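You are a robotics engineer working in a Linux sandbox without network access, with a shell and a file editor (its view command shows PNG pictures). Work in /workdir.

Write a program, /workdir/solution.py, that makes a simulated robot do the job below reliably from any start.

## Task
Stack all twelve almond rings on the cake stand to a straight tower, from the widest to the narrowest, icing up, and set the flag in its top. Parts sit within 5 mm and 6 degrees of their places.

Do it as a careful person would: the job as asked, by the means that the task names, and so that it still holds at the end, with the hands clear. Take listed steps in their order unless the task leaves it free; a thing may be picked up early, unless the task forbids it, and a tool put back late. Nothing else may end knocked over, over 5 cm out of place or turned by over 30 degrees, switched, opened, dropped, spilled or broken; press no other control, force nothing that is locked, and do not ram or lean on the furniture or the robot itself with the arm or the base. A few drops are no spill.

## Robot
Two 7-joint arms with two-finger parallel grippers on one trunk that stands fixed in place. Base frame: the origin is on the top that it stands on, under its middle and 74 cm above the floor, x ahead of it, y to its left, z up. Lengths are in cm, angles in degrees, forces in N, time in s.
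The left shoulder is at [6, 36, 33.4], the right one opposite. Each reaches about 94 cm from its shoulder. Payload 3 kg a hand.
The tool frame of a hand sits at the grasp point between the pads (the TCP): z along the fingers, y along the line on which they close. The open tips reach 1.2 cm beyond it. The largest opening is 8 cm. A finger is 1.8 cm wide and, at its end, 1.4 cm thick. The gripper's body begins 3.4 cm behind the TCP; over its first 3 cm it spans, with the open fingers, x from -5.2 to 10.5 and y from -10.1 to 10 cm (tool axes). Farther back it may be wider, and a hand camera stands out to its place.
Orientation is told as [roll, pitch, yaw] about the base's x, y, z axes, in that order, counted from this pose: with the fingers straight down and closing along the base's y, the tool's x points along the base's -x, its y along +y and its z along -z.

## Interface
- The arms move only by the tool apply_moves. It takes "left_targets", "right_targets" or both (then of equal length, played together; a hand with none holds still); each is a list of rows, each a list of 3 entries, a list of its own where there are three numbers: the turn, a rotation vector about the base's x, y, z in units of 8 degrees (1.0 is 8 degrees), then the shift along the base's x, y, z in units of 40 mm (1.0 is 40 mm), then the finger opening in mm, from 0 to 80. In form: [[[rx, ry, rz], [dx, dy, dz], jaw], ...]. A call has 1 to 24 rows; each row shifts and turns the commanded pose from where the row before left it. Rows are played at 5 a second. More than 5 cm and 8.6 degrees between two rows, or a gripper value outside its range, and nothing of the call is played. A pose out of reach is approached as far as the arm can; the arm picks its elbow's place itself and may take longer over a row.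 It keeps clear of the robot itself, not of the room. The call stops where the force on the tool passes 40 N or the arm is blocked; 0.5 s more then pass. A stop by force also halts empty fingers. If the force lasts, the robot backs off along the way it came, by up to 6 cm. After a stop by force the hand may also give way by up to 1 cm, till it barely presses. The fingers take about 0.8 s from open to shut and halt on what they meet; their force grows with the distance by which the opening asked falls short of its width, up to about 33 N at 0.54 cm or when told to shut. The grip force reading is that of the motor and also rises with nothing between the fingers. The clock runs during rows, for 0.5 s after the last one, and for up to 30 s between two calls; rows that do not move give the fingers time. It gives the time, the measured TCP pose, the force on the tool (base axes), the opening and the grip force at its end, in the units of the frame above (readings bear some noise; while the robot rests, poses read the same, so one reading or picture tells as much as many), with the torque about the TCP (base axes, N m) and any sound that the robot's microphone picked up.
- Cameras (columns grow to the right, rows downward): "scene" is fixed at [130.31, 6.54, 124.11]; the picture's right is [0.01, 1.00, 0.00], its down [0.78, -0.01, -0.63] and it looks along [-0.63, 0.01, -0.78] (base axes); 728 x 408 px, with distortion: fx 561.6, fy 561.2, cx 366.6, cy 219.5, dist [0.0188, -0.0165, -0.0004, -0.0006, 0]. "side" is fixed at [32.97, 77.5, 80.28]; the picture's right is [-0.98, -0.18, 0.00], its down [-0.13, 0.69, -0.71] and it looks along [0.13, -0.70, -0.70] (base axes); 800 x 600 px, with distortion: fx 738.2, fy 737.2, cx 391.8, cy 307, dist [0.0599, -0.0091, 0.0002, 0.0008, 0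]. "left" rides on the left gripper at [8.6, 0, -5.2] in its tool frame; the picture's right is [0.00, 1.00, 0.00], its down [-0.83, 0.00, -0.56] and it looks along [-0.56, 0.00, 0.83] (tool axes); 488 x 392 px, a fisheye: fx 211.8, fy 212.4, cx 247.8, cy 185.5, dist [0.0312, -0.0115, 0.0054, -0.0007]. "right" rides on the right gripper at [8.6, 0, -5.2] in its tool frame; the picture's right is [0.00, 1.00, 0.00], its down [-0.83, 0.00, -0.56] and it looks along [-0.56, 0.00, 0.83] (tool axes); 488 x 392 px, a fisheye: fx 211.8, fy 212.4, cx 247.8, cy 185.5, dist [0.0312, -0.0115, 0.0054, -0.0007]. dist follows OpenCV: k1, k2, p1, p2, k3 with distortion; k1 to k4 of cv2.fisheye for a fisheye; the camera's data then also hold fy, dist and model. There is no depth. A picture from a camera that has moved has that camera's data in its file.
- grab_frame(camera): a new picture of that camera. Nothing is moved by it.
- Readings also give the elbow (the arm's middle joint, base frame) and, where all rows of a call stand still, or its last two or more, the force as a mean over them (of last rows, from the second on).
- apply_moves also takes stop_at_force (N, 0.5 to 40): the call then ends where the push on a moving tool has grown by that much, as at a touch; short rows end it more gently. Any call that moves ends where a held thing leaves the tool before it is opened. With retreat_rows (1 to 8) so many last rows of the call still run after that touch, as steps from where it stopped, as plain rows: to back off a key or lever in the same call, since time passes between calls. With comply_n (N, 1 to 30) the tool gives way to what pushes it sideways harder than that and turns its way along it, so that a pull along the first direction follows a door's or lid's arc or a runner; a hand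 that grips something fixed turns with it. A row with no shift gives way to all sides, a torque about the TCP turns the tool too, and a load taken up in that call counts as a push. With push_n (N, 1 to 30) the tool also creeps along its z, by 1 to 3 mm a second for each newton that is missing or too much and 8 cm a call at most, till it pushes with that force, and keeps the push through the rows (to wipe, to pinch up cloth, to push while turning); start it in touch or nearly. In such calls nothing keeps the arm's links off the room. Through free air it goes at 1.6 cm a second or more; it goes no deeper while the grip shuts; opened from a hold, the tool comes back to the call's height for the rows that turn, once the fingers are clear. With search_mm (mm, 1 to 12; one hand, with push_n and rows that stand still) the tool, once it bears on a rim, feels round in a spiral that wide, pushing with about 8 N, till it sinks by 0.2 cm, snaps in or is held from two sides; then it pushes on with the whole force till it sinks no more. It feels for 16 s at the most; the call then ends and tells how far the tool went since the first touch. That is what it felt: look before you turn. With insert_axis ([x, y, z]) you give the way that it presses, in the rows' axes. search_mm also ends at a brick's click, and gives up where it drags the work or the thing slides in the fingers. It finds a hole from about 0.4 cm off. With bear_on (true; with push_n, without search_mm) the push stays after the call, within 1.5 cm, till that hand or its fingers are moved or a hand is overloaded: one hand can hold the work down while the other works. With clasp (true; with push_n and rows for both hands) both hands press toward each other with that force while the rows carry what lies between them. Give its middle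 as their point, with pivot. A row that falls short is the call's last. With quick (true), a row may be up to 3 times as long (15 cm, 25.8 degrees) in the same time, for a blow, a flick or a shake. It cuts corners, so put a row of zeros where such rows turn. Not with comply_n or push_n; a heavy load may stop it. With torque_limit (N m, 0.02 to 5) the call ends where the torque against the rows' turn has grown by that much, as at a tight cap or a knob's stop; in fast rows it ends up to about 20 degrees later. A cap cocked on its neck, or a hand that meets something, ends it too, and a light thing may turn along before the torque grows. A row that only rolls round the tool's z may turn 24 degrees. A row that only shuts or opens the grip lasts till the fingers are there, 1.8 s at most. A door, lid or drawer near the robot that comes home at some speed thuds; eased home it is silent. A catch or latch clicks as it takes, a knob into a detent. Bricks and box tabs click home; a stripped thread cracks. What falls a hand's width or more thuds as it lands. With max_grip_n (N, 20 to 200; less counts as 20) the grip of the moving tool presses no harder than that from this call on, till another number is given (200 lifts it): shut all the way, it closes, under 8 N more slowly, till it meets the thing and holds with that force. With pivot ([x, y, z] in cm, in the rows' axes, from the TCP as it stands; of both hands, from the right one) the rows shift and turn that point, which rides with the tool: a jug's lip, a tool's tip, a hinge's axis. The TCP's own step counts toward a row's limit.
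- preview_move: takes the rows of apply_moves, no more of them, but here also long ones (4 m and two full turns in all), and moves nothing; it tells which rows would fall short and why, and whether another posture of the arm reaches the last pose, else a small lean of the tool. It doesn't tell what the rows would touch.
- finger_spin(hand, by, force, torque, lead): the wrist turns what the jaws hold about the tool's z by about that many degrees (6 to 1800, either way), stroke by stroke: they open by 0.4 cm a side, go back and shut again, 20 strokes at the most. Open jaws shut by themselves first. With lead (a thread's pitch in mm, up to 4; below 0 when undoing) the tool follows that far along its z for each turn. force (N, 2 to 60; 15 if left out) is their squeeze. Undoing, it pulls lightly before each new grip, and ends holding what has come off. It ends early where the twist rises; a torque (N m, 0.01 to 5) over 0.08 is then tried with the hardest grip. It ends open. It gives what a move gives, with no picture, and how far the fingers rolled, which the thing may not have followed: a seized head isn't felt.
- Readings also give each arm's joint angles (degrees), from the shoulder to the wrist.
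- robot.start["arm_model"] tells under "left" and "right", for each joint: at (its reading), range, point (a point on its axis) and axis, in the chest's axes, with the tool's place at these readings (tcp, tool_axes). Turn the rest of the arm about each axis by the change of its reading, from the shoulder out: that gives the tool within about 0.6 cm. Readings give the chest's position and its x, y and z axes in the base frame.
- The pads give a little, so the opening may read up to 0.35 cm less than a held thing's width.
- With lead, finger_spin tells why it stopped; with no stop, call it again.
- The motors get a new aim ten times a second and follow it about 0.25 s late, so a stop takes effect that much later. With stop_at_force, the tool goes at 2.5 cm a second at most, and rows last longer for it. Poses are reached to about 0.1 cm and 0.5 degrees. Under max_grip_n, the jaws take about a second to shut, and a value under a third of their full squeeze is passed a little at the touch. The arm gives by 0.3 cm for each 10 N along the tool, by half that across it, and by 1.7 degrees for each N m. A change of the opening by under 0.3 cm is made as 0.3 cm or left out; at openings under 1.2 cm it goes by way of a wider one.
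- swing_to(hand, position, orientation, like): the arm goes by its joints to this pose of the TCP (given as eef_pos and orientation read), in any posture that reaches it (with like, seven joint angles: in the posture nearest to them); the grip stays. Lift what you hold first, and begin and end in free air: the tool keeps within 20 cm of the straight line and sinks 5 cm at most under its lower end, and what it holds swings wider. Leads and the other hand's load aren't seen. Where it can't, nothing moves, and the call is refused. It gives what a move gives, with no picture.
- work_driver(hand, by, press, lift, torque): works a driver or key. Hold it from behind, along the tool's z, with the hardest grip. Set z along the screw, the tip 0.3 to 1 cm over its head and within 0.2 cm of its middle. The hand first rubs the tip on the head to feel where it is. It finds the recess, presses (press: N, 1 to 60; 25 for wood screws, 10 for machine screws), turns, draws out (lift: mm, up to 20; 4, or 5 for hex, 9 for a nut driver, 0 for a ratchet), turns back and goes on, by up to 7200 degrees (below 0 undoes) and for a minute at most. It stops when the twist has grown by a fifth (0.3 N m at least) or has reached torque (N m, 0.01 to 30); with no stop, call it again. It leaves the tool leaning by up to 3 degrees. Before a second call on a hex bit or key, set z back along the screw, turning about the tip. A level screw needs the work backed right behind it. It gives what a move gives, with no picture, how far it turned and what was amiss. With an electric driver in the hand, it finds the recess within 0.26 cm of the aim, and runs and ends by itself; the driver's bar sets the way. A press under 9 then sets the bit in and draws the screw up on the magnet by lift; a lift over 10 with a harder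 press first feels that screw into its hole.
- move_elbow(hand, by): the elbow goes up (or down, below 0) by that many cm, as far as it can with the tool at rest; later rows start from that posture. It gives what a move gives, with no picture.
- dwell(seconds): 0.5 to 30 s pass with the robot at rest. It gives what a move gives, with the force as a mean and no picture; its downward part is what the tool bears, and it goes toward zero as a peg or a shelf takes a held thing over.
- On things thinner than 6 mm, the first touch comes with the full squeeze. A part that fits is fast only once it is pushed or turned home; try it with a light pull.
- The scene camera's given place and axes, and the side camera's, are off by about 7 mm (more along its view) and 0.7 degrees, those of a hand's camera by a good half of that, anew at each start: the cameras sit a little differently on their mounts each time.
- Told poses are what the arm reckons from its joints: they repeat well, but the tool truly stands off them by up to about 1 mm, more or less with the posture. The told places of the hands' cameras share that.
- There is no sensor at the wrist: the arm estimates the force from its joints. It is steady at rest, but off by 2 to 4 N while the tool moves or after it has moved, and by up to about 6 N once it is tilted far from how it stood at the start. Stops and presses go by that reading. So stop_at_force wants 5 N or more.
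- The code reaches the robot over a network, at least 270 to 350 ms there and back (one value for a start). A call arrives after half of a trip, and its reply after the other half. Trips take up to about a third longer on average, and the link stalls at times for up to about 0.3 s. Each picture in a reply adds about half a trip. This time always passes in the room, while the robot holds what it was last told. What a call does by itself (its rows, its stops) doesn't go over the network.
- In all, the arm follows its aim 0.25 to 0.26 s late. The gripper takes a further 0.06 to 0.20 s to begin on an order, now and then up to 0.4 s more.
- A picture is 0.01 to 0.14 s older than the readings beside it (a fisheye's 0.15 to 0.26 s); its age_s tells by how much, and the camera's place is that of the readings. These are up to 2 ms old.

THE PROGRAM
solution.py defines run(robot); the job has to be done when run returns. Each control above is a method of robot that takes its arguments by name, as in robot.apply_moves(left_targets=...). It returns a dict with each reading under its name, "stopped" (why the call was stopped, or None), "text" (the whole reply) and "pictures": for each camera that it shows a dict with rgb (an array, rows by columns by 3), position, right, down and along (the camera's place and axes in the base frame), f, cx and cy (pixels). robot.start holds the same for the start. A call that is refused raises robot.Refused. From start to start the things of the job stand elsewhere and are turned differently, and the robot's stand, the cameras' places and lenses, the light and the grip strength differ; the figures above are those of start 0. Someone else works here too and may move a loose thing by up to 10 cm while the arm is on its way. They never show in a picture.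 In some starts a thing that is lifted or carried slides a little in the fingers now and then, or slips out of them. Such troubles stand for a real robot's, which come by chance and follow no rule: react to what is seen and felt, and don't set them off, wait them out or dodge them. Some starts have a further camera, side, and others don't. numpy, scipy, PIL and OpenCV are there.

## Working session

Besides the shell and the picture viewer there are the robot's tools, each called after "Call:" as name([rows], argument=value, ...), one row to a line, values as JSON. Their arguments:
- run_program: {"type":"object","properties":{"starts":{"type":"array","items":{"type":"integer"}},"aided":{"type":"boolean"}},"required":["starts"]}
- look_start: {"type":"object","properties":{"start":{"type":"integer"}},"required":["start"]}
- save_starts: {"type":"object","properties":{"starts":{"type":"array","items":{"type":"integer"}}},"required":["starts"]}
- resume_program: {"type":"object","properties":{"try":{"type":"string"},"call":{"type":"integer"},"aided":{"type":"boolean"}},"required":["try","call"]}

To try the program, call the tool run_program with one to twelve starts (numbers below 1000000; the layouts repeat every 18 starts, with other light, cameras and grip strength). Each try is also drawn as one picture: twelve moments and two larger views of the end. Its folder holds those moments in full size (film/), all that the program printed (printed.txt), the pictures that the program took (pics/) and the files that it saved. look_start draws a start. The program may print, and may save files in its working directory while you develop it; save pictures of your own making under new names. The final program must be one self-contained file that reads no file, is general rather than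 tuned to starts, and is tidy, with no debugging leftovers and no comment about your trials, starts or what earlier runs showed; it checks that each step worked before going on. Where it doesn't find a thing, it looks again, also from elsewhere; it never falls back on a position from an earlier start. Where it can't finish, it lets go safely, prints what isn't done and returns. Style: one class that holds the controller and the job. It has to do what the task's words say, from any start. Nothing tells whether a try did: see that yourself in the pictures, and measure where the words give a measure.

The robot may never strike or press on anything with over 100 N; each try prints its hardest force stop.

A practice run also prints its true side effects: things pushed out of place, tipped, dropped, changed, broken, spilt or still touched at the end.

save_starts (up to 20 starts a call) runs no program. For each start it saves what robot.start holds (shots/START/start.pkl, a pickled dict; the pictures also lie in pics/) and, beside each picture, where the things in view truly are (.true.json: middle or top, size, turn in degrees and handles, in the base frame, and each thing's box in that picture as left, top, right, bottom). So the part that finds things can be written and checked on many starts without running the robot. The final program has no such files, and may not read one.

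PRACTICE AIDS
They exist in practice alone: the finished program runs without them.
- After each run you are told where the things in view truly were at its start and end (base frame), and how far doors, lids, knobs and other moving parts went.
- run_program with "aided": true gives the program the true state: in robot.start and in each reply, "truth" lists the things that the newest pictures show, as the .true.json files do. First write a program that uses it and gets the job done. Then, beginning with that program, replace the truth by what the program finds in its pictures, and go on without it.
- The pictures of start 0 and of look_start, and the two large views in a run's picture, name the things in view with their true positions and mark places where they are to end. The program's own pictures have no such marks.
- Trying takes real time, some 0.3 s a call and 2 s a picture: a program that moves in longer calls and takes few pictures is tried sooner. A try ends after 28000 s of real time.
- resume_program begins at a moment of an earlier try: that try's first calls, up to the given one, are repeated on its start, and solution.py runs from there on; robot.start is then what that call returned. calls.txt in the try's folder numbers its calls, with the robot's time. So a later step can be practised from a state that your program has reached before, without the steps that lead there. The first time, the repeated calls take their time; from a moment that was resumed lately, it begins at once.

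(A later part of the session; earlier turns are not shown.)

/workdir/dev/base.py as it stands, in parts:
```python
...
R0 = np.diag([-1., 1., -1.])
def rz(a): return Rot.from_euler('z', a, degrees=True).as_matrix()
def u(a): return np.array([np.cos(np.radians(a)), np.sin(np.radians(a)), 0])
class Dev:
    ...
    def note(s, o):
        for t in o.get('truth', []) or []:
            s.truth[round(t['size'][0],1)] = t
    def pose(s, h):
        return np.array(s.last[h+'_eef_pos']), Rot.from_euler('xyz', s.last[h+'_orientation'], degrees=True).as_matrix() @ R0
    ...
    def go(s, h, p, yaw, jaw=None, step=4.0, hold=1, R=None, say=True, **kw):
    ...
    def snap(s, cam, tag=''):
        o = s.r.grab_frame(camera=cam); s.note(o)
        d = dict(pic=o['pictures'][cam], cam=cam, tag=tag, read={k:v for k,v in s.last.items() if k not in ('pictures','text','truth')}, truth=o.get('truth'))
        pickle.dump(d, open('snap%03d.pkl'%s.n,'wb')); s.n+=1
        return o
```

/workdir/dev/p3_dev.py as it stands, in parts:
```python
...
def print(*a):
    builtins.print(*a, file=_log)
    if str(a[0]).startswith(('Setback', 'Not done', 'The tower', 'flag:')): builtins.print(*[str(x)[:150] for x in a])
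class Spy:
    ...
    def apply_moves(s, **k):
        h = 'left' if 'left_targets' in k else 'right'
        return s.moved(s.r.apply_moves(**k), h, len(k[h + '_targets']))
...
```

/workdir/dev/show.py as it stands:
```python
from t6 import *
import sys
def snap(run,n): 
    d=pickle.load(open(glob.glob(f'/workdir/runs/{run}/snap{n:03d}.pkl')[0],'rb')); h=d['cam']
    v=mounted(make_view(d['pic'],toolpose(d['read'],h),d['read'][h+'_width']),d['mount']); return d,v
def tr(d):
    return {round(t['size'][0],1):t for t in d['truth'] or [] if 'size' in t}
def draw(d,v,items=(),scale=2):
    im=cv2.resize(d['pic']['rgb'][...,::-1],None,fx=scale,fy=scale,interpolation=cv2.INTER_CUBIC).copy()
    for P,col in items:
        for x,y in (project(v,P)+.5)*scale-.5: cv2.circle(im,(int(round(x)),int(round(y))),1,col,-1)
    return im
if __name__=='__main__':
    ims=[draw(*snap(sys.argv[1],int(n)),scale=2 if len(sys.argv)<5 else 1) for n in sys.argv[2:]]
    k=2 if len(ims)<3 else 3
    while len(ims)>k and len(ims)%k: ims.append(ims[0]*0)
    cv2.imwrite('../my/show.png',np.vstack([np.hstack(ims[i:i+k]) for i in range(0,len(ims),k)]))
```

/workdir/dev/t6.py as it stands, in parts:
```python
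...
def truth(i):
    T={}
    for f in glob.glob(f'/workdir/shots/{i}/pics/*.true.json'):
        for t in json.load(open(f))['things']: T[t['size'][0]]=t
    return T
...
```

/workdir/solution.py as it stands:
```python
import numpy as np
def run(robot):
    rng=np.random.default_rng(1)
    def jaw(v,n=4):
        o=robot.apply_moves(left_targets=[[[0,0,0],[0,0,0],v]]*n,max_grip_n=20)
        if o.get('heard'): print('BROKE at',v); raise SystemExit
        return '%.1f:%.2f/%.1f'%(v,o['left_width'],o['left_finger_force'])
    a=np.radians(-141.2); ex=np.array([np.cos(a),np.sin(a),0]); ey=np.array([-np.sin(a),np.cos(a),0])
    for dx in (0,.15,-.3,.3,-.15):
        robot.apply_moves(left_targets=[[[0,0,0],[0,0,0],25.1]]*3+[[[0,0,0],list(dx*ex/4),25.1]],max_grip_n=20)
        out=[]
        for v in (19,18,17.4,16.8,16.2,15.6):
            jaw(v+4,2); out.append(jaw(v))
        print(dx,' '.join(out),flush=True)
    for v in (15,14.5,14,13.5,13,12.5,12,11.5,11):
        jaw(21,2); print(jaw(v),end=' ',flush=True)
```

```bash
cd /workdir; cat > dev/e11.py <<'EOF'
def run(robot):
    s = Dev(robot); L='left'; rng=np.random.default_rng(SEED); s.snap(L); out=[]
    for k in range(N):
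        t=s.truth[7.6]; c=np.array(t['centre'][:2])-[.05,0]; yaw=-141+rng.uniform(-20,20)
        p=c-u(yaw+90)[:2]*(2.96+rng.uniform(-.1,.1))+u(yaw)[:2]*rng.uniform(-.1,.1)
        s.go(L,[*p,rng.uniform(1.7,1.9)],yaw,jaw=25.1,say=False,max_grip_n=20)
        for v,n in STAGES:
            o=robot.apply_moves(left_targets=[[[0,0,0],[0,0,0],v]]*n,max_grip_n=20); s.note(o)
            if o.get('heard'): print('BROKE',k,v,yaw-t['yaw']); print(' '.join(out)); return
        out.append('%d>%d:%.2f/%.0f'%((yaw-t['yaw'])%90,(yaw-s.truth[7.6]['yaw'])%90,o['left_width'],o['left_finger_force']))
        robot.apply_moves(left_targets=[[[0,0,0],[0,0,0],25.1]]*2,max_grip_n=20)
    print('NO BREAK',' '.join(out[:60]))
EOF
(cat dev/base.py dev/e11.py; echo "SEED=0; N=150; STAGES=[(15.78,4)]") | sed "s/s.truth\[round(t\['size'\]\[0\],1)\] = t/s.truth[round(t.get('size',[0])[0],1)] = t/" > solution.py; sed -i "s/s.truth\[round(t\['size'\]\[0\],1)\] = t/s.truth[round(t.get('size',[0])[0],1)] = t/" dev/base.py
```

```text
(no output)
```

Call:
resume_program(try="011_start1", call=421, aided=true)

```text
start 1: the program ran to its end; ended at 525 s after 63 calls; force stops 1, the hardest at 40 N; side effects: ringcake ring8 broken; bit~0/0 is still touched; picture: runs/015_start1/film.png
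truly, at the start (base frame, cm): china cake stand middle [37.1, 6.7, 1.7], turned 45.0 degrees; almond ring middle [9.5, -14.3, 1.1], turned 46.0 degrees; almond ring middle [59.5, 33.7, 1.1], turned 79.0 degrees; almond ring middle [29.4, -13.6, 1.1], turned 120.0 degrees; almond ring middle [59.2, 14.1, 1.1], turned 153.0 degrees; almond ring middle [70.6, 23.5, 1.1], turned -170.0 degrees; almond ring middle [19.2, -2.0, 1.1], turned -129.0 degrees; almond ring middle [47.6, 25.8, 1.1], turned -96.0 degrees; almond ring middle [19.1, -26.5, 1.1], turned -55.0 degrees; almond ring middle [9.5, -14.3, 1.1], turned -18.0 degrees; almond ring middle [59.5, 33.7, 1.1], turned 15.0 degrees; almond ring middle [29.4, -13.6, 1.1], turned 56.0 degrees; almond ring middle [59.2, 14.1, 1.1], turned 89.0 degrees; marzipan top with flag middle [50.4, 16.8, 4.2], turned 52.0 degrees; almond ring tray middle [58.7, 23.9, 0.7], turned 42.0 degrees
truly, at the end (base frame, cm): china cake stand middle [37.1, 6.7, 1.7], turned 45.0 degrees; almond ring middle [37.0, 6.7, 4.1], turned 100.0 degrees; almond ring middle [37.0, 6.7, 5.4], turned 30.0 degrees; almond ring middle [37.1, 6.7, 6.7], turned 139.0 degrees; almond ring middle [37.1, 6.7, 8.0], turned 133.0 degrees; almond ring middle [37.0, 6.7, 9.3], turned 154.0 degrees; almond ring middle [37.1, 6.7, 10.6], turned -108.0 degrees; almond ring middle [37.2, 6.6, 11.9], turned -130.0 degrees; almond ring middle [37.1, 6.7, 13.2], turned -47.0 degrees; almond ring middle [1576.8, -219.2, -6073.3], turned -23.0 degrees; almond ring middle [59.8, 33.8, 1.1], turned 15.0 degrees; almond ring middle [30.0, -13.6, 1.1], turned 56.0 degrees; almond ring middle [58.9, 13.7, 1.1], turned 89.0 degrees; marzipan top with flag middle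 [50.4, 16.8, 4.2], turned 52.0 degrees; almond ring sheet middle [18.9, -14.1, 0.4], turned 46.0 degrees; pink cake box left outer wall middle [20.4, -1.6, -35.9], turned to 0.0 degrees (shut 90.0, open 0.0)
truly, parts that move: pink cake box left outer wall turns from 90 (shut) to 0 (open) degrees: 0 at the start, 0 to 0 on the way, 0 at the end
BROKE 20 15.78 -105.69084618766834
63>63:1.68/5 70>72:1.73/7 61>63:1.68/6 76>77:1.73/6 77>77:1.70/7 44>44:1.66/5 67>72:1.73/6 75>76:1.73/8 54>54:1.68/6 68>70:1.75/6 73>74:1.73/7 67>68:1.73/11 56>56:1.75/8 88>87:1.68/6 70>67:1.68/3 65>63:1.70/6 58>56:1.70/8 59>60:1.70/8 63>61:1.70/10 68>68:1.66/4
```

```bash
cd /workdir; (cat dev/base.py dev/e11.py; echo "SEED=0; N=150; STAGES=[(19.0,3),(15.78,3)]") > solution.py
```

```text
(no output)
```

Call:
resume_program(try="011_start1", call=421, aided=true)

```text
start 1: the program ran to its end; ended at 575 s after 100 calls; force stops 1, the hardest at 46 N; side effects: ringcake ring8 broken; bit~0/5 is still touched; bit~0/6 is still touched; bit~0/7 is still touched; picture: runs/016_start1/film.png
truly, at the start (base frame, cm): china cake stand middle [37.1, 6.7, 1.7], turned 45.0 degrees; almond ring middle [9.5, -14.3, 1.1], turned 46.0 degrees; almond ring middle [59.5, 33.7, 1.1], turned 79.0 degrees; almond ring middle [29.4, -13.6, 1.1], turned 120.0 degrees; almond ring middle [59.2, 14.1, 1.1], turned 153.0 degrees; almond ring middle [70.6, 23.5, 1.1], turned -170.0 degrees; almond ring middle [19.2, -2.0, 1.1], turned -129.0 degrees; almond ring middle [47.6, 25.8, 1.1], turned -96.0 degrees; almond ring middle [19.1, -26.5, 1.1], turned -55.0 degrees; almond ring middle [9.5, -14.3, 1.1], turned -18.0 degrees; almond ring middle [59.5, 33.7, 1.1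], turned 15.0 degrees; almond ring middle [29.4, -13.6, 1.1], turned 56.0 degrees; almond ring middle [59.2, 14.1, 1.1], turned 89.0 degrees; marzipan top with flag middle [50.4, 16.8, 4.2], turned 52.0 degrees; almond ring tray middle [58.7, 23.9, 0.7], turned 42.0 degrees
truly, at the end (base frame, cm): china cake stand middle [37.1, 6.7, 1.7], turned 45.0 degrees; almond ring middle [37.0, 6.7, 4.1], turned 100.0 degrees; almond ring middle [37.0, 6.7, 5.4], turned 30.0 degrees; almond ring middle [37.1, 6.7, 6.7], turned 139.0 degrees; almond ring middle [37.1, 6.7, 8.0], turned 133.0 degrees; almond ring middle [37.0, 6.7, 9.3], turned 154.0 degrees; almond ring middle [37.1, 6.7, 10.6], turned -108.0 degrees; almond ring middle [37.2, 6.6, 11.9], turned -130.0 degrees; almond ring middle [37.1, 6.7, 13.2], turned -47.0 degrees; almond ring middle [1576.8, -219.2, -6073.3], turned -40.0 degrees; almond ring middle [59.8, 33.8, 1.1], turned 15.0 degrees; almond ring middle [29.9, -13.6, 1.1], turned 56.0 degrees; almond ring middle [58.9, 13.7, 1.1], turned 89.0 degrees; marzipan top with flag middle [50.4, 16.8, 4.2], turned 52.0 degrees; almond ring sheet middle [19.0, -14.1, 0.4], turned 46.0 degrees; pink cake box left outer wall middle [20.4, -1.6, -35.9], turned to 0.0 degrees (shut 90.0, open 0.0)
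truly, parts that move: pink cake box left outer wall turns from 90 (shut) to 0 (open) degrees: 0 at the start, 0 to 0 on the way, 0 at the end
BROKE 24 15.78 -115.0494395107001
63>64:1.68/5 71>72:1.75/6 61>65:1.70/7 78>78:1.70/8 78>78:1.70/8 45>45:1.66/4 68>71:1.73/7 74>75:1.73/8 53>55:1.68/4 69>71:1.75/7 74>76:1.73/7 69>70:1.75/8 58>59:1.73/8 1>2:1.68/7 75>73:1.66/4 71>70:1.68/5 65>65:1.73/5 68>69:1.68/6 72>72:1.66/5 79>81:1.68/5 87>88:1.63/5 74>74:1.66/4 62>63:1.68/6 59>59:1.70/4
```

```bash
cd /workdir; grep -B3 -A2 -h "crash" runs/00[2-8]*/printed.txt | cut -c1-330 | head -20; python3 - <<'EOF'
import numpy as np
rng=np.random.default_rng(0)
for k in range(25):
    v=[rng.uniform(-20,20),rng.uniform(-.1,.1),rng.uniform(-.1,.1),rng.uniform(1.7,1.9)]
    print(k,np.round(v,2),end='; ')
EOF
cd dev; python3 - <<'EOF'
from show import *
d,v=snap('011_start1',64)
im=draw(d,v,scale=6)[1400:2000,1050:1900]
d,v=snap('011_start1',0)
cv2.imwrite('../my/show.png',im)
EOF
```

```text
left joints allow a turn about the tool's z of: [250.0, -140.0]
chest position: [0.01, 0.02, 33.4]
chest axes: [[1.0, 0.0, 0.0], [0.0, 1.0, 0.0], [0.0, 0.0, 1.0]]
heard: crash
stops so far: 1, the hardest at 40 N
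stopped in row 2 (left hand): the force on the tool passed its limit at 40 N (the readings are from after the stop); the commanded pose is now the measured one
0 [ 5.48 -0.05 -0.09  1.7 ]; 1 [12.53  0.08  0.02  1.85]; 2 [1.74 0.09 0.06 1.7 ]; 3 [14.3  -0.09  0.05  1.74]; 4 [ 1.453e+01  1.000e-02 -4.000e-02  1.780e+00]; 5 [-18.87  -0.08   0.03   1.83]; 6 [ 4.62 -0.02  0.1   1.9 ]; 7 [7.42 0.03 0.04 1.78]; 8 [-1.46e+01  4.00e-02  1.00e-02  1.76e+00]; 9 [-0.57  0.08  0.09  1.77]; 10 [ 2.86 -0.04  0.02  1.77]; 11 [-4.34  0.08 -0.05  1.82]; 12 [-16.64   0.07   0.06   1.75]; 13 [15.06 -0.09 -0.03  1.73]; 14 [-1.99  0.06 -0.05  1.71]; 15 [-3.82 -0.06 -0.08  1.82]; 16 [-8.05  0.03 -0.06  1.89]; 17 [-5.4  -0.08  0.03  1.89]; 18 [-2.38  0.09 -0.    1.79]; 19 [4.81 0.1  0.09 1.79]; 20 [ 1.031e+01 -0.000e+00  1.000e-02  1.860e+00]; 21 [-3.41  0.05  0.04  1.89]; 22 [-15.4    0.05   0.09   1.89]; 23 [-19.41   0.07   0.1    1.89]; 24 [-14.05   0.09   0.08   1.86]; 
```

View /workdir/my/show.png

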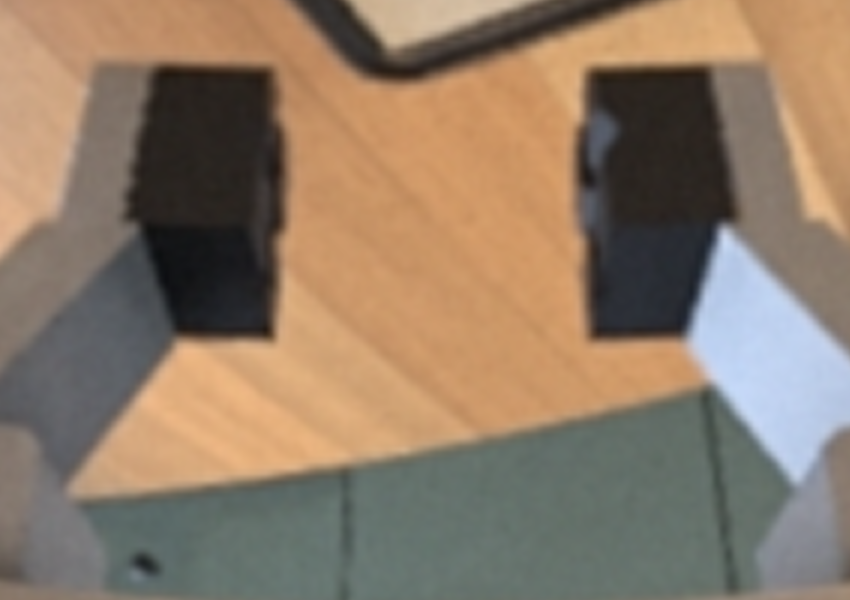

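```bash
cd /workdir; cat > dev/e11.py <<'EOF'
def run(robot):
    s = Dev(robot); L='left'; rng=np.random.default_rng(SEED); s.snap(L); out=[]
    for k in range(N):
        t=s.truth[7.6]; c=np.array(t['centre'][:2])-[.05,0]; yaw=-141+rng.uniform(-20,20)
        p=c-u(yaw+90)[:2]*(2.96+rng.uniform(-.1,.1))+u(yaw)[:2]*rng.uniform(-.1,.1)
        rows=s.rows(L,[*p,rng.uniform(1.7,1.9)],rz(yaw)@R0,25.1)
        s.cmd[L]=(s.cmd[L][0]+4*np.sum([r[1] for r in rows],0),rz(yaw)@R0)
        robot.apply_moves(left_targets=[[[0,0,0],[0,0,0],25.1]]*3+rows,max_grip_n=CAP)
        for v,n in STAGES:
            o=robot.apply_moves(left_targets=[[[0,0,0],[0,0,0],v]]*n,max_grip_n=CAP); s.note(o)
            if o.get('heard'): print('BROKE',k,v,yaw-t['yaw']); print(' '.join(out[-30:])); return
        out.append('%.0f'%(o['left_finger_force']))
    print('NO BREAK',' '.join(out[:60]))
EOF
(cat dev/base.py dev/e11.py; echo "SEED=0; N=130; CAP=200; STAGES=[(15.78,3)]") > solution.py
```

```text
(no output)
```

Call:
resume_program(try="011_start1", call=421, aided=true)

```text
start 1: the program ran to its end; ended at 505 s after 43 calls; force stops 1, the hardest at 44 N; side effects: ringcake ring8 broken; bit~0/0 is still touched; bit~0/5 is still touched; picture: runs/017_start1/film.png
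truly, at the start (base frame, cm): china cake stand middle [37.1, 6.7, 1.7], turned 45.0 degrees; almond ring middle [9.5, -14.3, 1.1], turned 46.0 degrees; almond ring middle [59.5, 33.7, 1.1], turned 79.0 degrees; almond ring middle [29.4, -13.6, 1.1], turned 120.0 degrees; almond ring middle [59.2, 14.1, 1.1], turned 153.0 degrees; almond ring middle [70.6, 23.5, 1.1], turned -170.0 degrees; almond ring middle [19.2, -2.0, 1.1], turned -129.0 degrees; almond ring middle [47.6, 25.8, 1.1], turned -96.0 degrees; almond ring middle [19.1, -26.5, 1.1], turned -55.0 degrees; almond ring middle [9.5, -14.3, 1.1], turned -18.0 degrees; almond ring middle [59.5, 33.7, 1.1], turned 15.0 degrees; almond ring middle [29.4, -13.6, 1.1], turned 56.0 degrees; almond ring middle [59.2, 14.1, 1.1], turned 89.0 degrees; marzipan top with flag middle [50.4, 16.8, 4.2], turned 52.0 degrees; almond ring tray middle [58.7, 23.9, 0.7], turned 42.0 degrees
truly, at the end (base frame, cm): china cake stand middle [37.1, 6.7, 1.7], turned 45.0 degrees; almond ring middle [37.0, 6.7, 4.1], turned 100.0 degrees; almond ring middle [37.0, 6.7, 5.4], turned 30.0 degrees; almond ring middle [37.1, 6.7, 6.7], turned 139.0 degrees; almond ring middle [37.1, 6.7, 8.0], turned 133.0 degrees; almond ring middle [37.0, 6.7, 9.3], turned 154.0 degrees; almond ring middle [37.1, 6.7, 10.6], turned -108.0 degrees; almond ring middle [37.2, 6.6, 11.9], turned -130.0 degrees; almond ring middle [37.1, 6.7, 13.2], turned -47.0 degrees; almond ring middle [1576.8, -219.2, -6073.3], turned -20.0 degrees; almond ring middle [59.8, 33.8, 1.1], turned 15.0 degrees; almond ring middle [29.9, -13.6, 1.1], turned 56.0 degrees; almond ring middle [58.9, 13.7, 1.1], turned 89.0 degrees; marzipan top with flag middle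 [50.4, 16.8, 4.2], turned 52.0 degrees; almond ring sheet middle [18.9, -14.1, 0.4], turned 46.0 degrees; pink cake box left outer wall middle [20.4, -1.6, -35.9], turned to 0.0 degrees (shut 90.0, open 0.0)
truly, parts that move: pink cake box left outer wall turns from 90 (shut) to 0 (open) degrees: 0 at the start, 0 to 0 on the way, 0 at the end
BROKE 20 15.78 -107.69084618766834
5 6 6 5 8 4 7 8 6 6 8 8 8 6 6 5 8 8 7 5
```

```bash
cd /workdir; cat > dev/e11.py <<'EOF'
def run(robot):
    s = Dev(robot); L='left'; rng=np.random.default_rng(SEED); s.snap(L); out=[]
    s.go(L,[*s.cmd[L][0][:2],4],-141,say=False); t=s.truth[7.6]; c=np.array(t['centre'][:2])
    s.go(L,[*(c-[.05,0]-u(-51)[:2]*RAD),4],-141,jaw=OPEN,hold=4,say=False); s.go(L,[*s.cmd[L][0][:2],1.8],-141,step=.3,say=False,stop_at_force=6)
    for k in range(N):
        t=s.truth[7.6]; c=np.array(t['centre'][:2])-[.05,0]; yaw=-141+rng.uniform(-20,20)
        p=c-u(yaw+90)[:2]*(RAD+rng.uniform(-.1,.1))+u(yaw)[:2]*rng.uniform(-.1,.1)
        rows=s.rows(L,[*p,rng.uniform(1.7,1.9)],rz(yaw)@R0,OPEN)
        s.cmd[L]=(s.cmd[L][0]+4*np.sum([r[1] for r in rows],0),rz(yaw)@R0)
        robot.apply_moves(left_targets=[[[0,0,0],[0,0,0],OPEN]]*3+rows,max_grip_n=CAP)
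        for v,n in STAGES:
            o=robot.apply_moves(left_targets=[[[0,0,0],[0,0,0],v]]*n,max_grip_n=CAP); s.note(o)
            if o.get('heard'): print('BROKE',k,v,yaw-t['yaw']); print(' '.join(out[-30:])); return
        out.append('%.0f'%(o['left_finger_force']))
    print('NO BREAK',' '.join(out[:60]),o['left_width'])
EOF
(cat dev/base.py dev/e11.py; echo "SEED=0; N=130; CAP=20; RAD=2.96; OPEN=25.1; STAGES=[(16.7,3)]") > solution.py
```

```text
(no output)
```

Call:
resume_program(try="011_start1", call=421, aided=true)

```text
start 1: the program ran to its end; ended at 444 s after 12 calls; force stops 0; side effects: ringcake ring8 broken; bit~0/6 is still touched; picture: runs/018_start1/film.png
truly, at the start (base frame, cm): china cake stand middle [37.1, 6.7, 1.7], turned 45.0 degrees; almond ring middle [9.5, -14.3, 1.1], turned 46.0 degrees; almond ring middle [59.5, 33.7, 1.1], turned 79.0 degrees; almond ring middle [29.4, -13.6, 1.1], turned 120.0 degrees; almond ring middle [59.2, 14.1, 1.1], turned 153.0 degrees; almond ring middle [70.6, 23.5, 1.1], turned -170.0 degrees; almond ring middle [19.2, -2.0, 1.1], turned -129.0 degrees; almond ring middle [47.6, 25.8, 1.1], turned -96.0 degrees; almond ring middle [19.1, -26.5, 1.1], turned -55.0 degrees; almond ring middle [9.5, -14.3, 1.1], turned -18.0 degrees; almond ring middle [59.5, 33.7, 1.1], turned 15.0 degrees; almond ring middle [29.4, -13.6, 1.1], turned 56.0 degrees; almond ring middle [59.2, 14.1, 1.1], turned 89.0 degrees; marzipan top with flag middle [50.4, 16.8, 4.2], turned 52.0 degrees; almond ring tray middle [58.7, 23.9, 0.7], turned 42.0 degrees
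truly, at the end (base frame, cm): china cake stand middle [37.1, 6.7, 1.7], turned 45.0 degrees; almond ring middle [37.0, 6.7, 4.1], turned 100.0 degrees; almond ring middle [37.0, 6.7, 5.4], turned 30.0 degrees; almond ring middle [37.1, 6.7, 6.7], turned 139.0 degrees; almond ring middle [37.1, 6.7, 8.0], turned 133.0 degrees; almond ring middle [37.0, 6.7, 9.3], turned 154.0 degrees; almond ring middle [37.1, 6.7, 10.6], turned -108.0 degrees; almond ring middle [37.2, 6.6, 11.9], turned -130.0 degrees; almond ring middle [37.1, 6.7, 13.2], turned -47.0 degrees; almond ring middle [1576.8, -219.2, -6073.3], turned -22.0 degrees; almond ring middle [59.8, 33.8, 1.1], turned 15.0 degrees; almond ring middle [29.9, -13.6, 1.1], turned 56.0 degrees; almond ring middle [58.9, 13.7, 1.1], turned 89.0 degrees; marzipan top with flag middle [50.4, 16.8, 4.2], turned 52.0 degrees; almond ring sheet middle [19.0, -14.0, 0.4], turned 46.0 degrees; pink cake box left outer wall middle [20.4, -1.6, -35.9], turned to 0.0 degrees (shut 90.0, open 0.0)
truly, parts that move: pink cake box left outer wall turns from 90 (shut) to 0 (open) degrees: 0 at the start, 0 to 0 on the way, 0 at the end
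BROKE 3 16.7 -104.70382893649722
1 5 2
```

```bash
cd /workdir; (cat dev/base.py dev/e11.py; echo "SEED=0; N=130; CAP=20; RAD=2.96; OPEN=25.1; STAGES=[(0,6)]") > solution.py
```

```text
(no output)
```

Call:
resume_program(try="011_start1", call=421, aided=true)

```text
start 1: the program ran to its end; ended at 1028 s after 264 calls; force stops 0; side effects: ringcake sheet is still touched; ringcake ring8 is still touched; picture: runs/019_start1/film.png
truly, at the start (base frame, cm): china cake stand middle [37.1, 6.7, 1.7], turned 45.0 degrees; almond ring middle [9.5, -14.3, 1.1], turned 46.0 degrees; almond ring middle [59.5, 33.7, 1.1], turned 79.0 degrees; almond ring middle [29.4, -13.6, 1.1], turned 120.0 degrees; almond ring middle [59.2, 14.1, 1.1], turned 153.0 degrees; almond ring middle [70.6, 23.5, 1.1], turned -170.0 degrees; almond ring middle [19.2, -2.0, 1.1], turned -129.0 degrees; almond ring middle [47.6, 25.8, 1.1], turned -96.0 degrees; almond ring middle [19.1, -26.5, 1.1], turned -55.0 degrees; almond ring middle [9.5, -14.3, 1.1], turned -18.0 degrees; almond ring middle [59.5, 33.7, 1.1], turned 15.0 degrees; almond ring middle [29.4, -13.6, 1.1], turned 56.0 degrees; almond ring middle [59.2, 14.1, 1.1], turned 89.0 degrees; marzipan top with flag middle [50.4, 16.8, 4.2], turned 52.0 degrees; almond ring tray middle [58.7, 23.9, 0.7], turned 42.0 degrees
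truly, at the end (base frame, cm): china cake stand middle [37.1, 6.7, 1.7], turned 45.0 degrees; almond ring middle [37.0, 6.7, 4.1], turned 100.0 degrees; almond ring middle [37.0, 6.7, 5.4], turned 30.0 degrees; almond ring middle [37.1, 6.7, 6.7], turned 139.0 degrees; almond ring middle [37.1, 6.7, 8.0], turned 133.0 degrees; almond ring middle [37.0, 6.7, 9.3], turned 154.0 degrees; almond ring middle [37.1, 6.7, 10.6], turned -108.0 degrees; almond ring middle [37.2, 6.6, 11.9], turned -130.0 degrees; almond ring middle [37.1, 6.7, 13.2], turned -47.0 degrees; almond ring middle [3.4, -10.0, 1.1], turned -35.0 degrees; almond ring middle [59.8, 33.8, 1.1], turned 15.0 degrees; almond ring middle [27.4, -13.1, 1.1], turned 48.0 degrees; almond ring middle [58.9, 13.7, 1.1], turned 89.0 degrees; marzipan top with flag middle [50.4, 16.8, 4.2], turned 52.0 degrees; almond ring sheet middle [16.3, -12.2, 0.4], turned 37.0 degrees; pink cake box left outer wall middle [20.4, -1.6, -35.9], turned to 0.0 degrees (shut 90.0, open 0.0)
truly, parts that move: pink cake box left outer wall turns from 90 (shut) to 0 (open) degrees: 0 at the start, 0 to 0 on the way, 0 at the end
NO BREAK 19 19 18 20 17 18 18 19 19 19 19 20 20 19 20 19 19 17 20 19 20 18 18 18 18 19 18 18 20 19 18 18 18 19 18 19 18 19 18 18 19 18 19 18 19 19 18 19 19 19 19 19 19 18 19 18 18 19 19 19 1.63
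```

```bash
cd /workdir; cat > dev/e12.py <<'EOF'
def run(robot):
    s = Dev(robot); L='left'; rng=np.random.default_rng(0)
    s.go('right', np.array([6,-36,35])+u(-15)*65, -15, say=False)
    for D,look in ((10.8,(60,25)),(9.2,(50,25)),(10.0,(25,0))):
        s.go(L,[*look,20],-60,jaw=25,say=False); s.snap(L); out=[]
        def at(yaw,z):
            c=np.array(s.truth[D]['centre'][:2])-[.1,0]
            return s.go(L,[*(c+u(yaw+90)[:2]*(D/2-.84)*(1 if D<10.5 else -1)),z],yaw,say=False,step=2,max_grip_n=20)
        y0=-90 if D>10.5 else -60
        at(y0,6); at(y0,1.85); broke=False
        for cap in (20,20,20,22,24,24,26,26,28,28,30,30,32,200):
            at(y0+rng.uniform(-5,5),1.85)
            o=robot.apply_moves(left_targets=[[[0,0,0],[0,0,0],0]]*6,max_grip_n=cap); s.note(o)
            out.append('%d:%.1f'%(cap,o['left_finger_force']))
            if o.get('heard'): out.append('BROKE'); s.last=o; s.cmd[L]=s.pose(L); break
            robot.apply_moves(left_targets=[[[0,0,0],[0,0,0],25]]*3,max_grip_n=20)
            if len(out)==3: at(y0,4); s.snap(L,'dent'); at(y0,1.85)
        print(D,' '.join(out))
        s.go(L,[*s.cmd[L][0][:2],20],y0,jaw=25,say=False)
EOF
cat dev/base.py dev/e12.py > solution.py
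```

```text
(no output)
```

Call:
run_program(starts=[1,3,5], aided=true)

```text
start 1: the program ran to its end; ended at 209 s after 123 calls; force stops 3, the hardest at 180 N; side effects: ringcake ring4 broken; ringcake ring5 broken; ringcake ring6 broken; picture: runs/020_start1/film.png
truly, at the start (base frame, cm): china cake stand middle [37.1, 6.7, 1.7], turned 45.0 degrees; almond ring middle [9.5, -14.3, 1.1], turned 46.0 degrees; almond ring middle [59.5, 33.7, 1.1], turned 79.0 degrees; almond ring middle [29.4, -13.6, 1.1], turned 120.0 degrees; almond ring middle [59.2, 14.1, 1.1], turned 153.0 degrees; almond ring middle [70.6, 23.5, 1.1], turned -170.0 degrees; almond ring middle [19.2, -2.0, 1.1], turned -129.0 degrees; almond ring middle [47.6, 25.8, 1.1], turned -96.0 degrees; almond ring middle [19.1, -26.5, 1.1], turned -55.0 degrees; almond ring middle [9.5, -14.3, 1.1], turned -18.0 degrees; almond ring middle [59.5, 33.7, 1.1], turned 15.0 degrees; almond ring middle [29.4, -13.6, 1.1], turned 56.0 degrees; almond ring middle [59.2, 14.1, 1.1], turned 89.0 degrees; marzipan top with flag middle [50.4, 16.8, 4.2], turned 52.0 degrees; almond ring tray middle [58.7, 23.9, 0.7], turned 42.0 degrees
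truly, at the end (base frame, cm): china cake stand middle [40.7, 8.7, 1.7], turned 75.0 degrees; almond ring middle [9.7, -14.5, 1.1], turned 45.0 degrees; almond ring middle [59.6, 33.7, 1.1], turned 79.0 degrees; almond ring middle [29.8, -14.1, 1.1], turned 119.0 degrees; almond ring middle [59.2, 14.1, 1.1], turned 153.0 degrees; almond ring middle [1294.0, 63.6, -6073.3], turned -175.0 degrees; almond ring middle [1364.7, -7.1, -6073.3], turned -134.0 degrees; almond ring middle [1435.4, -77.8, -6073.3], turned -85.0 degrees; almond ring middle [19.2, -26.7, 1.1], turned -56.0 degrees; almond ring middle [9.7, -14.5, 1.1], turned -19.0 degrees; almond ring middle [59.6, 33.7, 1.1], turned 15.0 degrees; almond ring middle [29.6, -14.0, 1.1], turned 55.0 degrees; almond ring middle [59.2, 14.1, 1.1], turned 89.0 degrees; marzipan top with flag middle [50.4, 16.8, 4.2], turned 52.0 degrees; almond ring tray middle [58.7, 23.9, 0.7], turned 42.0 degrees
10.8 20:19.0 20:21.1 BROKE
9.2 20:18.1 20:18.7 20:18.3 22:18.8 24:23.0 24:22.8 26:22.8 26:22.7 28:25.1 BROKE
10.0 20:17.6 20:19.3 20:31.4 22:23.4 24:0.0 24:0.3 26:0.1 26:0.0 28:0.0 28:22.8 30:23.3 30:23.7 32:30.8 200:31.3

start 3: the program ran to its end; ended at 134 s after 76 calls; force stops 3, the hardest at 66 N; side effects: ringcake ring4 broken; ringcake ring5 broken; ringcake ring6 broken; picture: runs/020_start3/film.png
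truly, at the start (base frame, cm): china cake stand middle [37.1, 6.7, 1.7], turned 45.0 degrees; almond ring middle [9.3, -14.8, 1.1], turned 48.0 degrees; almond ring middle [60.9, 35.9, 1.1], turned 75.0 degrees; almond ring middle [29.2, -13.4, 1.1], turned 122.0 degrees; almond ring middle [59.1, 16.3, 1.1], turned 149.0 degrees; almond ring middle [71.1, 24.9, 1.1], turned -174.0 degrees; almond ring middle [18.6, -2.2, 1.1], turned -127.0 degrees; almond ring middle [48.4, 28.8, 1.1], turned -100.0 degrees; almond ring middle [19.4, -24.9, 1.1], turned 165.0 degrees; almond ring middle [9.3, -14.8, 1.1], turned -16.0 degrees; almond ring middle [60.9, 35.9, 1.1], turned 11.0 degrees; almond ring middle [29.2, -13.4, 1.1], turned 58.0 degrees; almond ring middle [59.1, 16.3, 1.1], turned 85.0 degrees; marzipan top with flag middle [50.5, 19.7, 4.2], turned 48.0 degrees; almond ring tray middle [59.3, 26.1, 0.7], turned 38.0 degrees
truly, at the end (base frame, cm): china cake stand middle [37.1, 6.7, 1.7], turned 45.0 degrees; almond ring middle [9.0, -14.8, 1.1], turned 47.0 degrees; almond ring middle [60.9, 35.9, 1.1], turned 75.0 degrees; almond ring middle [28.9, -13.8, 1.1], turned 120.0 degrees; almond ring middle [59.1, 16.3, 1.1], turned 149.0 degrees; almond ring middle [1294.0, 64.2, -6073.3], turned -172.0 degrees; almond ring middle [1364.7, -6.5, -6073.3], turned -131.0 degrees; almond ring middle [1435.5, -77.2, -6073.3], turned -110.0 degrees; almond ring middle [18.9, -25.0, 1.1], turned 164.0 degrees; almond ring middle [9.0, -14.8, 1.1], turned -17.0 degrees; almond ring middle [60.9, 35.9, 1.1], turned 11.0 degrees; almond ring middle [28.8, -13.6, 1.1], turned 57.0 degrees; almond ring middle [59.1, 16.3, 1.1], turned 85.0 degrees; marzipan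 top with flag middle [50.5, 19.7, 4.2], turned 48.0 degrees; almond ring sheet middle [18.4, -14.3, 0.4], turned 47.0 degrees
10.8 20:18.1 20:17.9 20:17.5 22:18.2 24:24.2 24:24.3 BROKE
9.2 20:17.8 20:17.7 20:17.5 22:17.6 24:20.2 24:22.0 26:26.6 BROKE
go l [22.4   0.38  1.85] -60 -> [22.41, 0.36, 2.05] [-0.1, 0.0, -60.1] w 2.56 0.1 F [1.5, 0.7, -0.3] q [34, 23, 21, 151, -48, 11, 41] stopped in row 3 (left hand): the force on the tool passed its limit at 40 N (the readings are from after the stop); the commanded pose is now the measured one 
10.0 20:18.1 20:18.3 20:18.4 22:17.3 24:25.2 BROKE

start 5: the program ran to its end; ended at 186 s after 108 calls; force stops 2, the hardest at 48 N; side effects: ringcake ring4 broken; ringcake ring5 broken; ringcake ring6 broken; picture: runs/020_start5/film.png
truly, at the start (base frame, cm): china cake stand middle [36.3, 5.8, 1.7], turned 46.0 degrees; almond ring middle [10.1, -17.7, 1.1], turned 46.0 degrees; almond ring middle [57.9, 37.3, 1.1], turned 87.0 degrees; almond ring middle [30.0, -16.9, 1.1], turned 120.0 degrees; almond ring middle [60.4, 17.8, 1.1], turned 161.0 degrees; almond ring middle [70.3, 28.9, 1.1], turned -162.0 degrees; almond ring middle [19.7, -5.4, 1.1], turned -129.0 degrees; almond ring middle [47.3, 27.7, 1.1], turned -88.0 degrees; almond ring middle [19.8, -29.9, 1.1], turned -55.0 degrees; almond ring middle [10.1, -17.7, 1.1], turned -18.0 degrees; almond ring middle [57.9, 37.3, 1.1], turned 23.0 degrees; almond ring middle [30.0, -16.9, 1.1], turned 56.0 degrees; almond ring middle [60.4, 17.8, 1.1], turned 97.0 degrees; marzipan top with flag middle [51.4, 19.3, 4.2], turned 60.0 degrees; almond ring tray middle [58.5, 27.5, 0.7], turned 50.0 degrees
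truly, at the end (base frame, cm): china cake stand middle [45.1, 12.7, 1.9], turned 70.0 degrees; almond ring middle [46.5, -18.2, 1.0], turned 72.0 degrees; almond ring middle [59.0, 38.7, 1.1], turned 88.0 degrees; almond ring middle [63.6, -9.4, 0.4], turned 141.0 degrees; almond ring middle [61.6, 19.2, 1.1], turned 162.0 degrees; almond ring middle [1294.0, 63.6, -6073.3], turned -160.0 degrees; almond ring middle [1364.7, -7.1, -6073.3], turned -126.0 degrees; almond ring middle [1435.4, -77.8, -6073.3], turned -86.0 degrees; almond ring middle [59.6, -25.4, -0.4], turned -31.0 degrees; almond ring middle [46.6, -18.2, 1.0], turned 11.0 degrees; almond ring middle [59.0, 38.7, 1.1], turned 24.0 degrees; almond ring middle [63.6, -9.5, 0.4], turned 78.0 degrees; almond ring middle [61.6, 19.2, 1.1], turned 98.0 degrees; marzipan top with flag middle [54.4, 22.2, 2.5], turned 82.0 degrees; almond ring sheet middle [54.1, -12.8, 0.2], turned 72.0 degrees; almond ring tray middle [59.7, 28.8, 0.7], turned 51.0 degrees
truly, parts that move: pink cake box left outer wall turns from 90 (shut) to 0 (open) degrees: 0 at the start, 0 to 0 on the way, 0 at the end
10.8 20:17.8 20:18.9 20:19.1 22:19.2 24:17.2 BROKE
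9.2 20:21.7 BROKE
10.0 20:17.1 20:16.8 20:19.0 22:19.4 24:21.8 24:20.6 26:23.3 26:22.1 28:21.0 28:22.9 30:22.8 30:23.1 32:31.5 200:31.1
```

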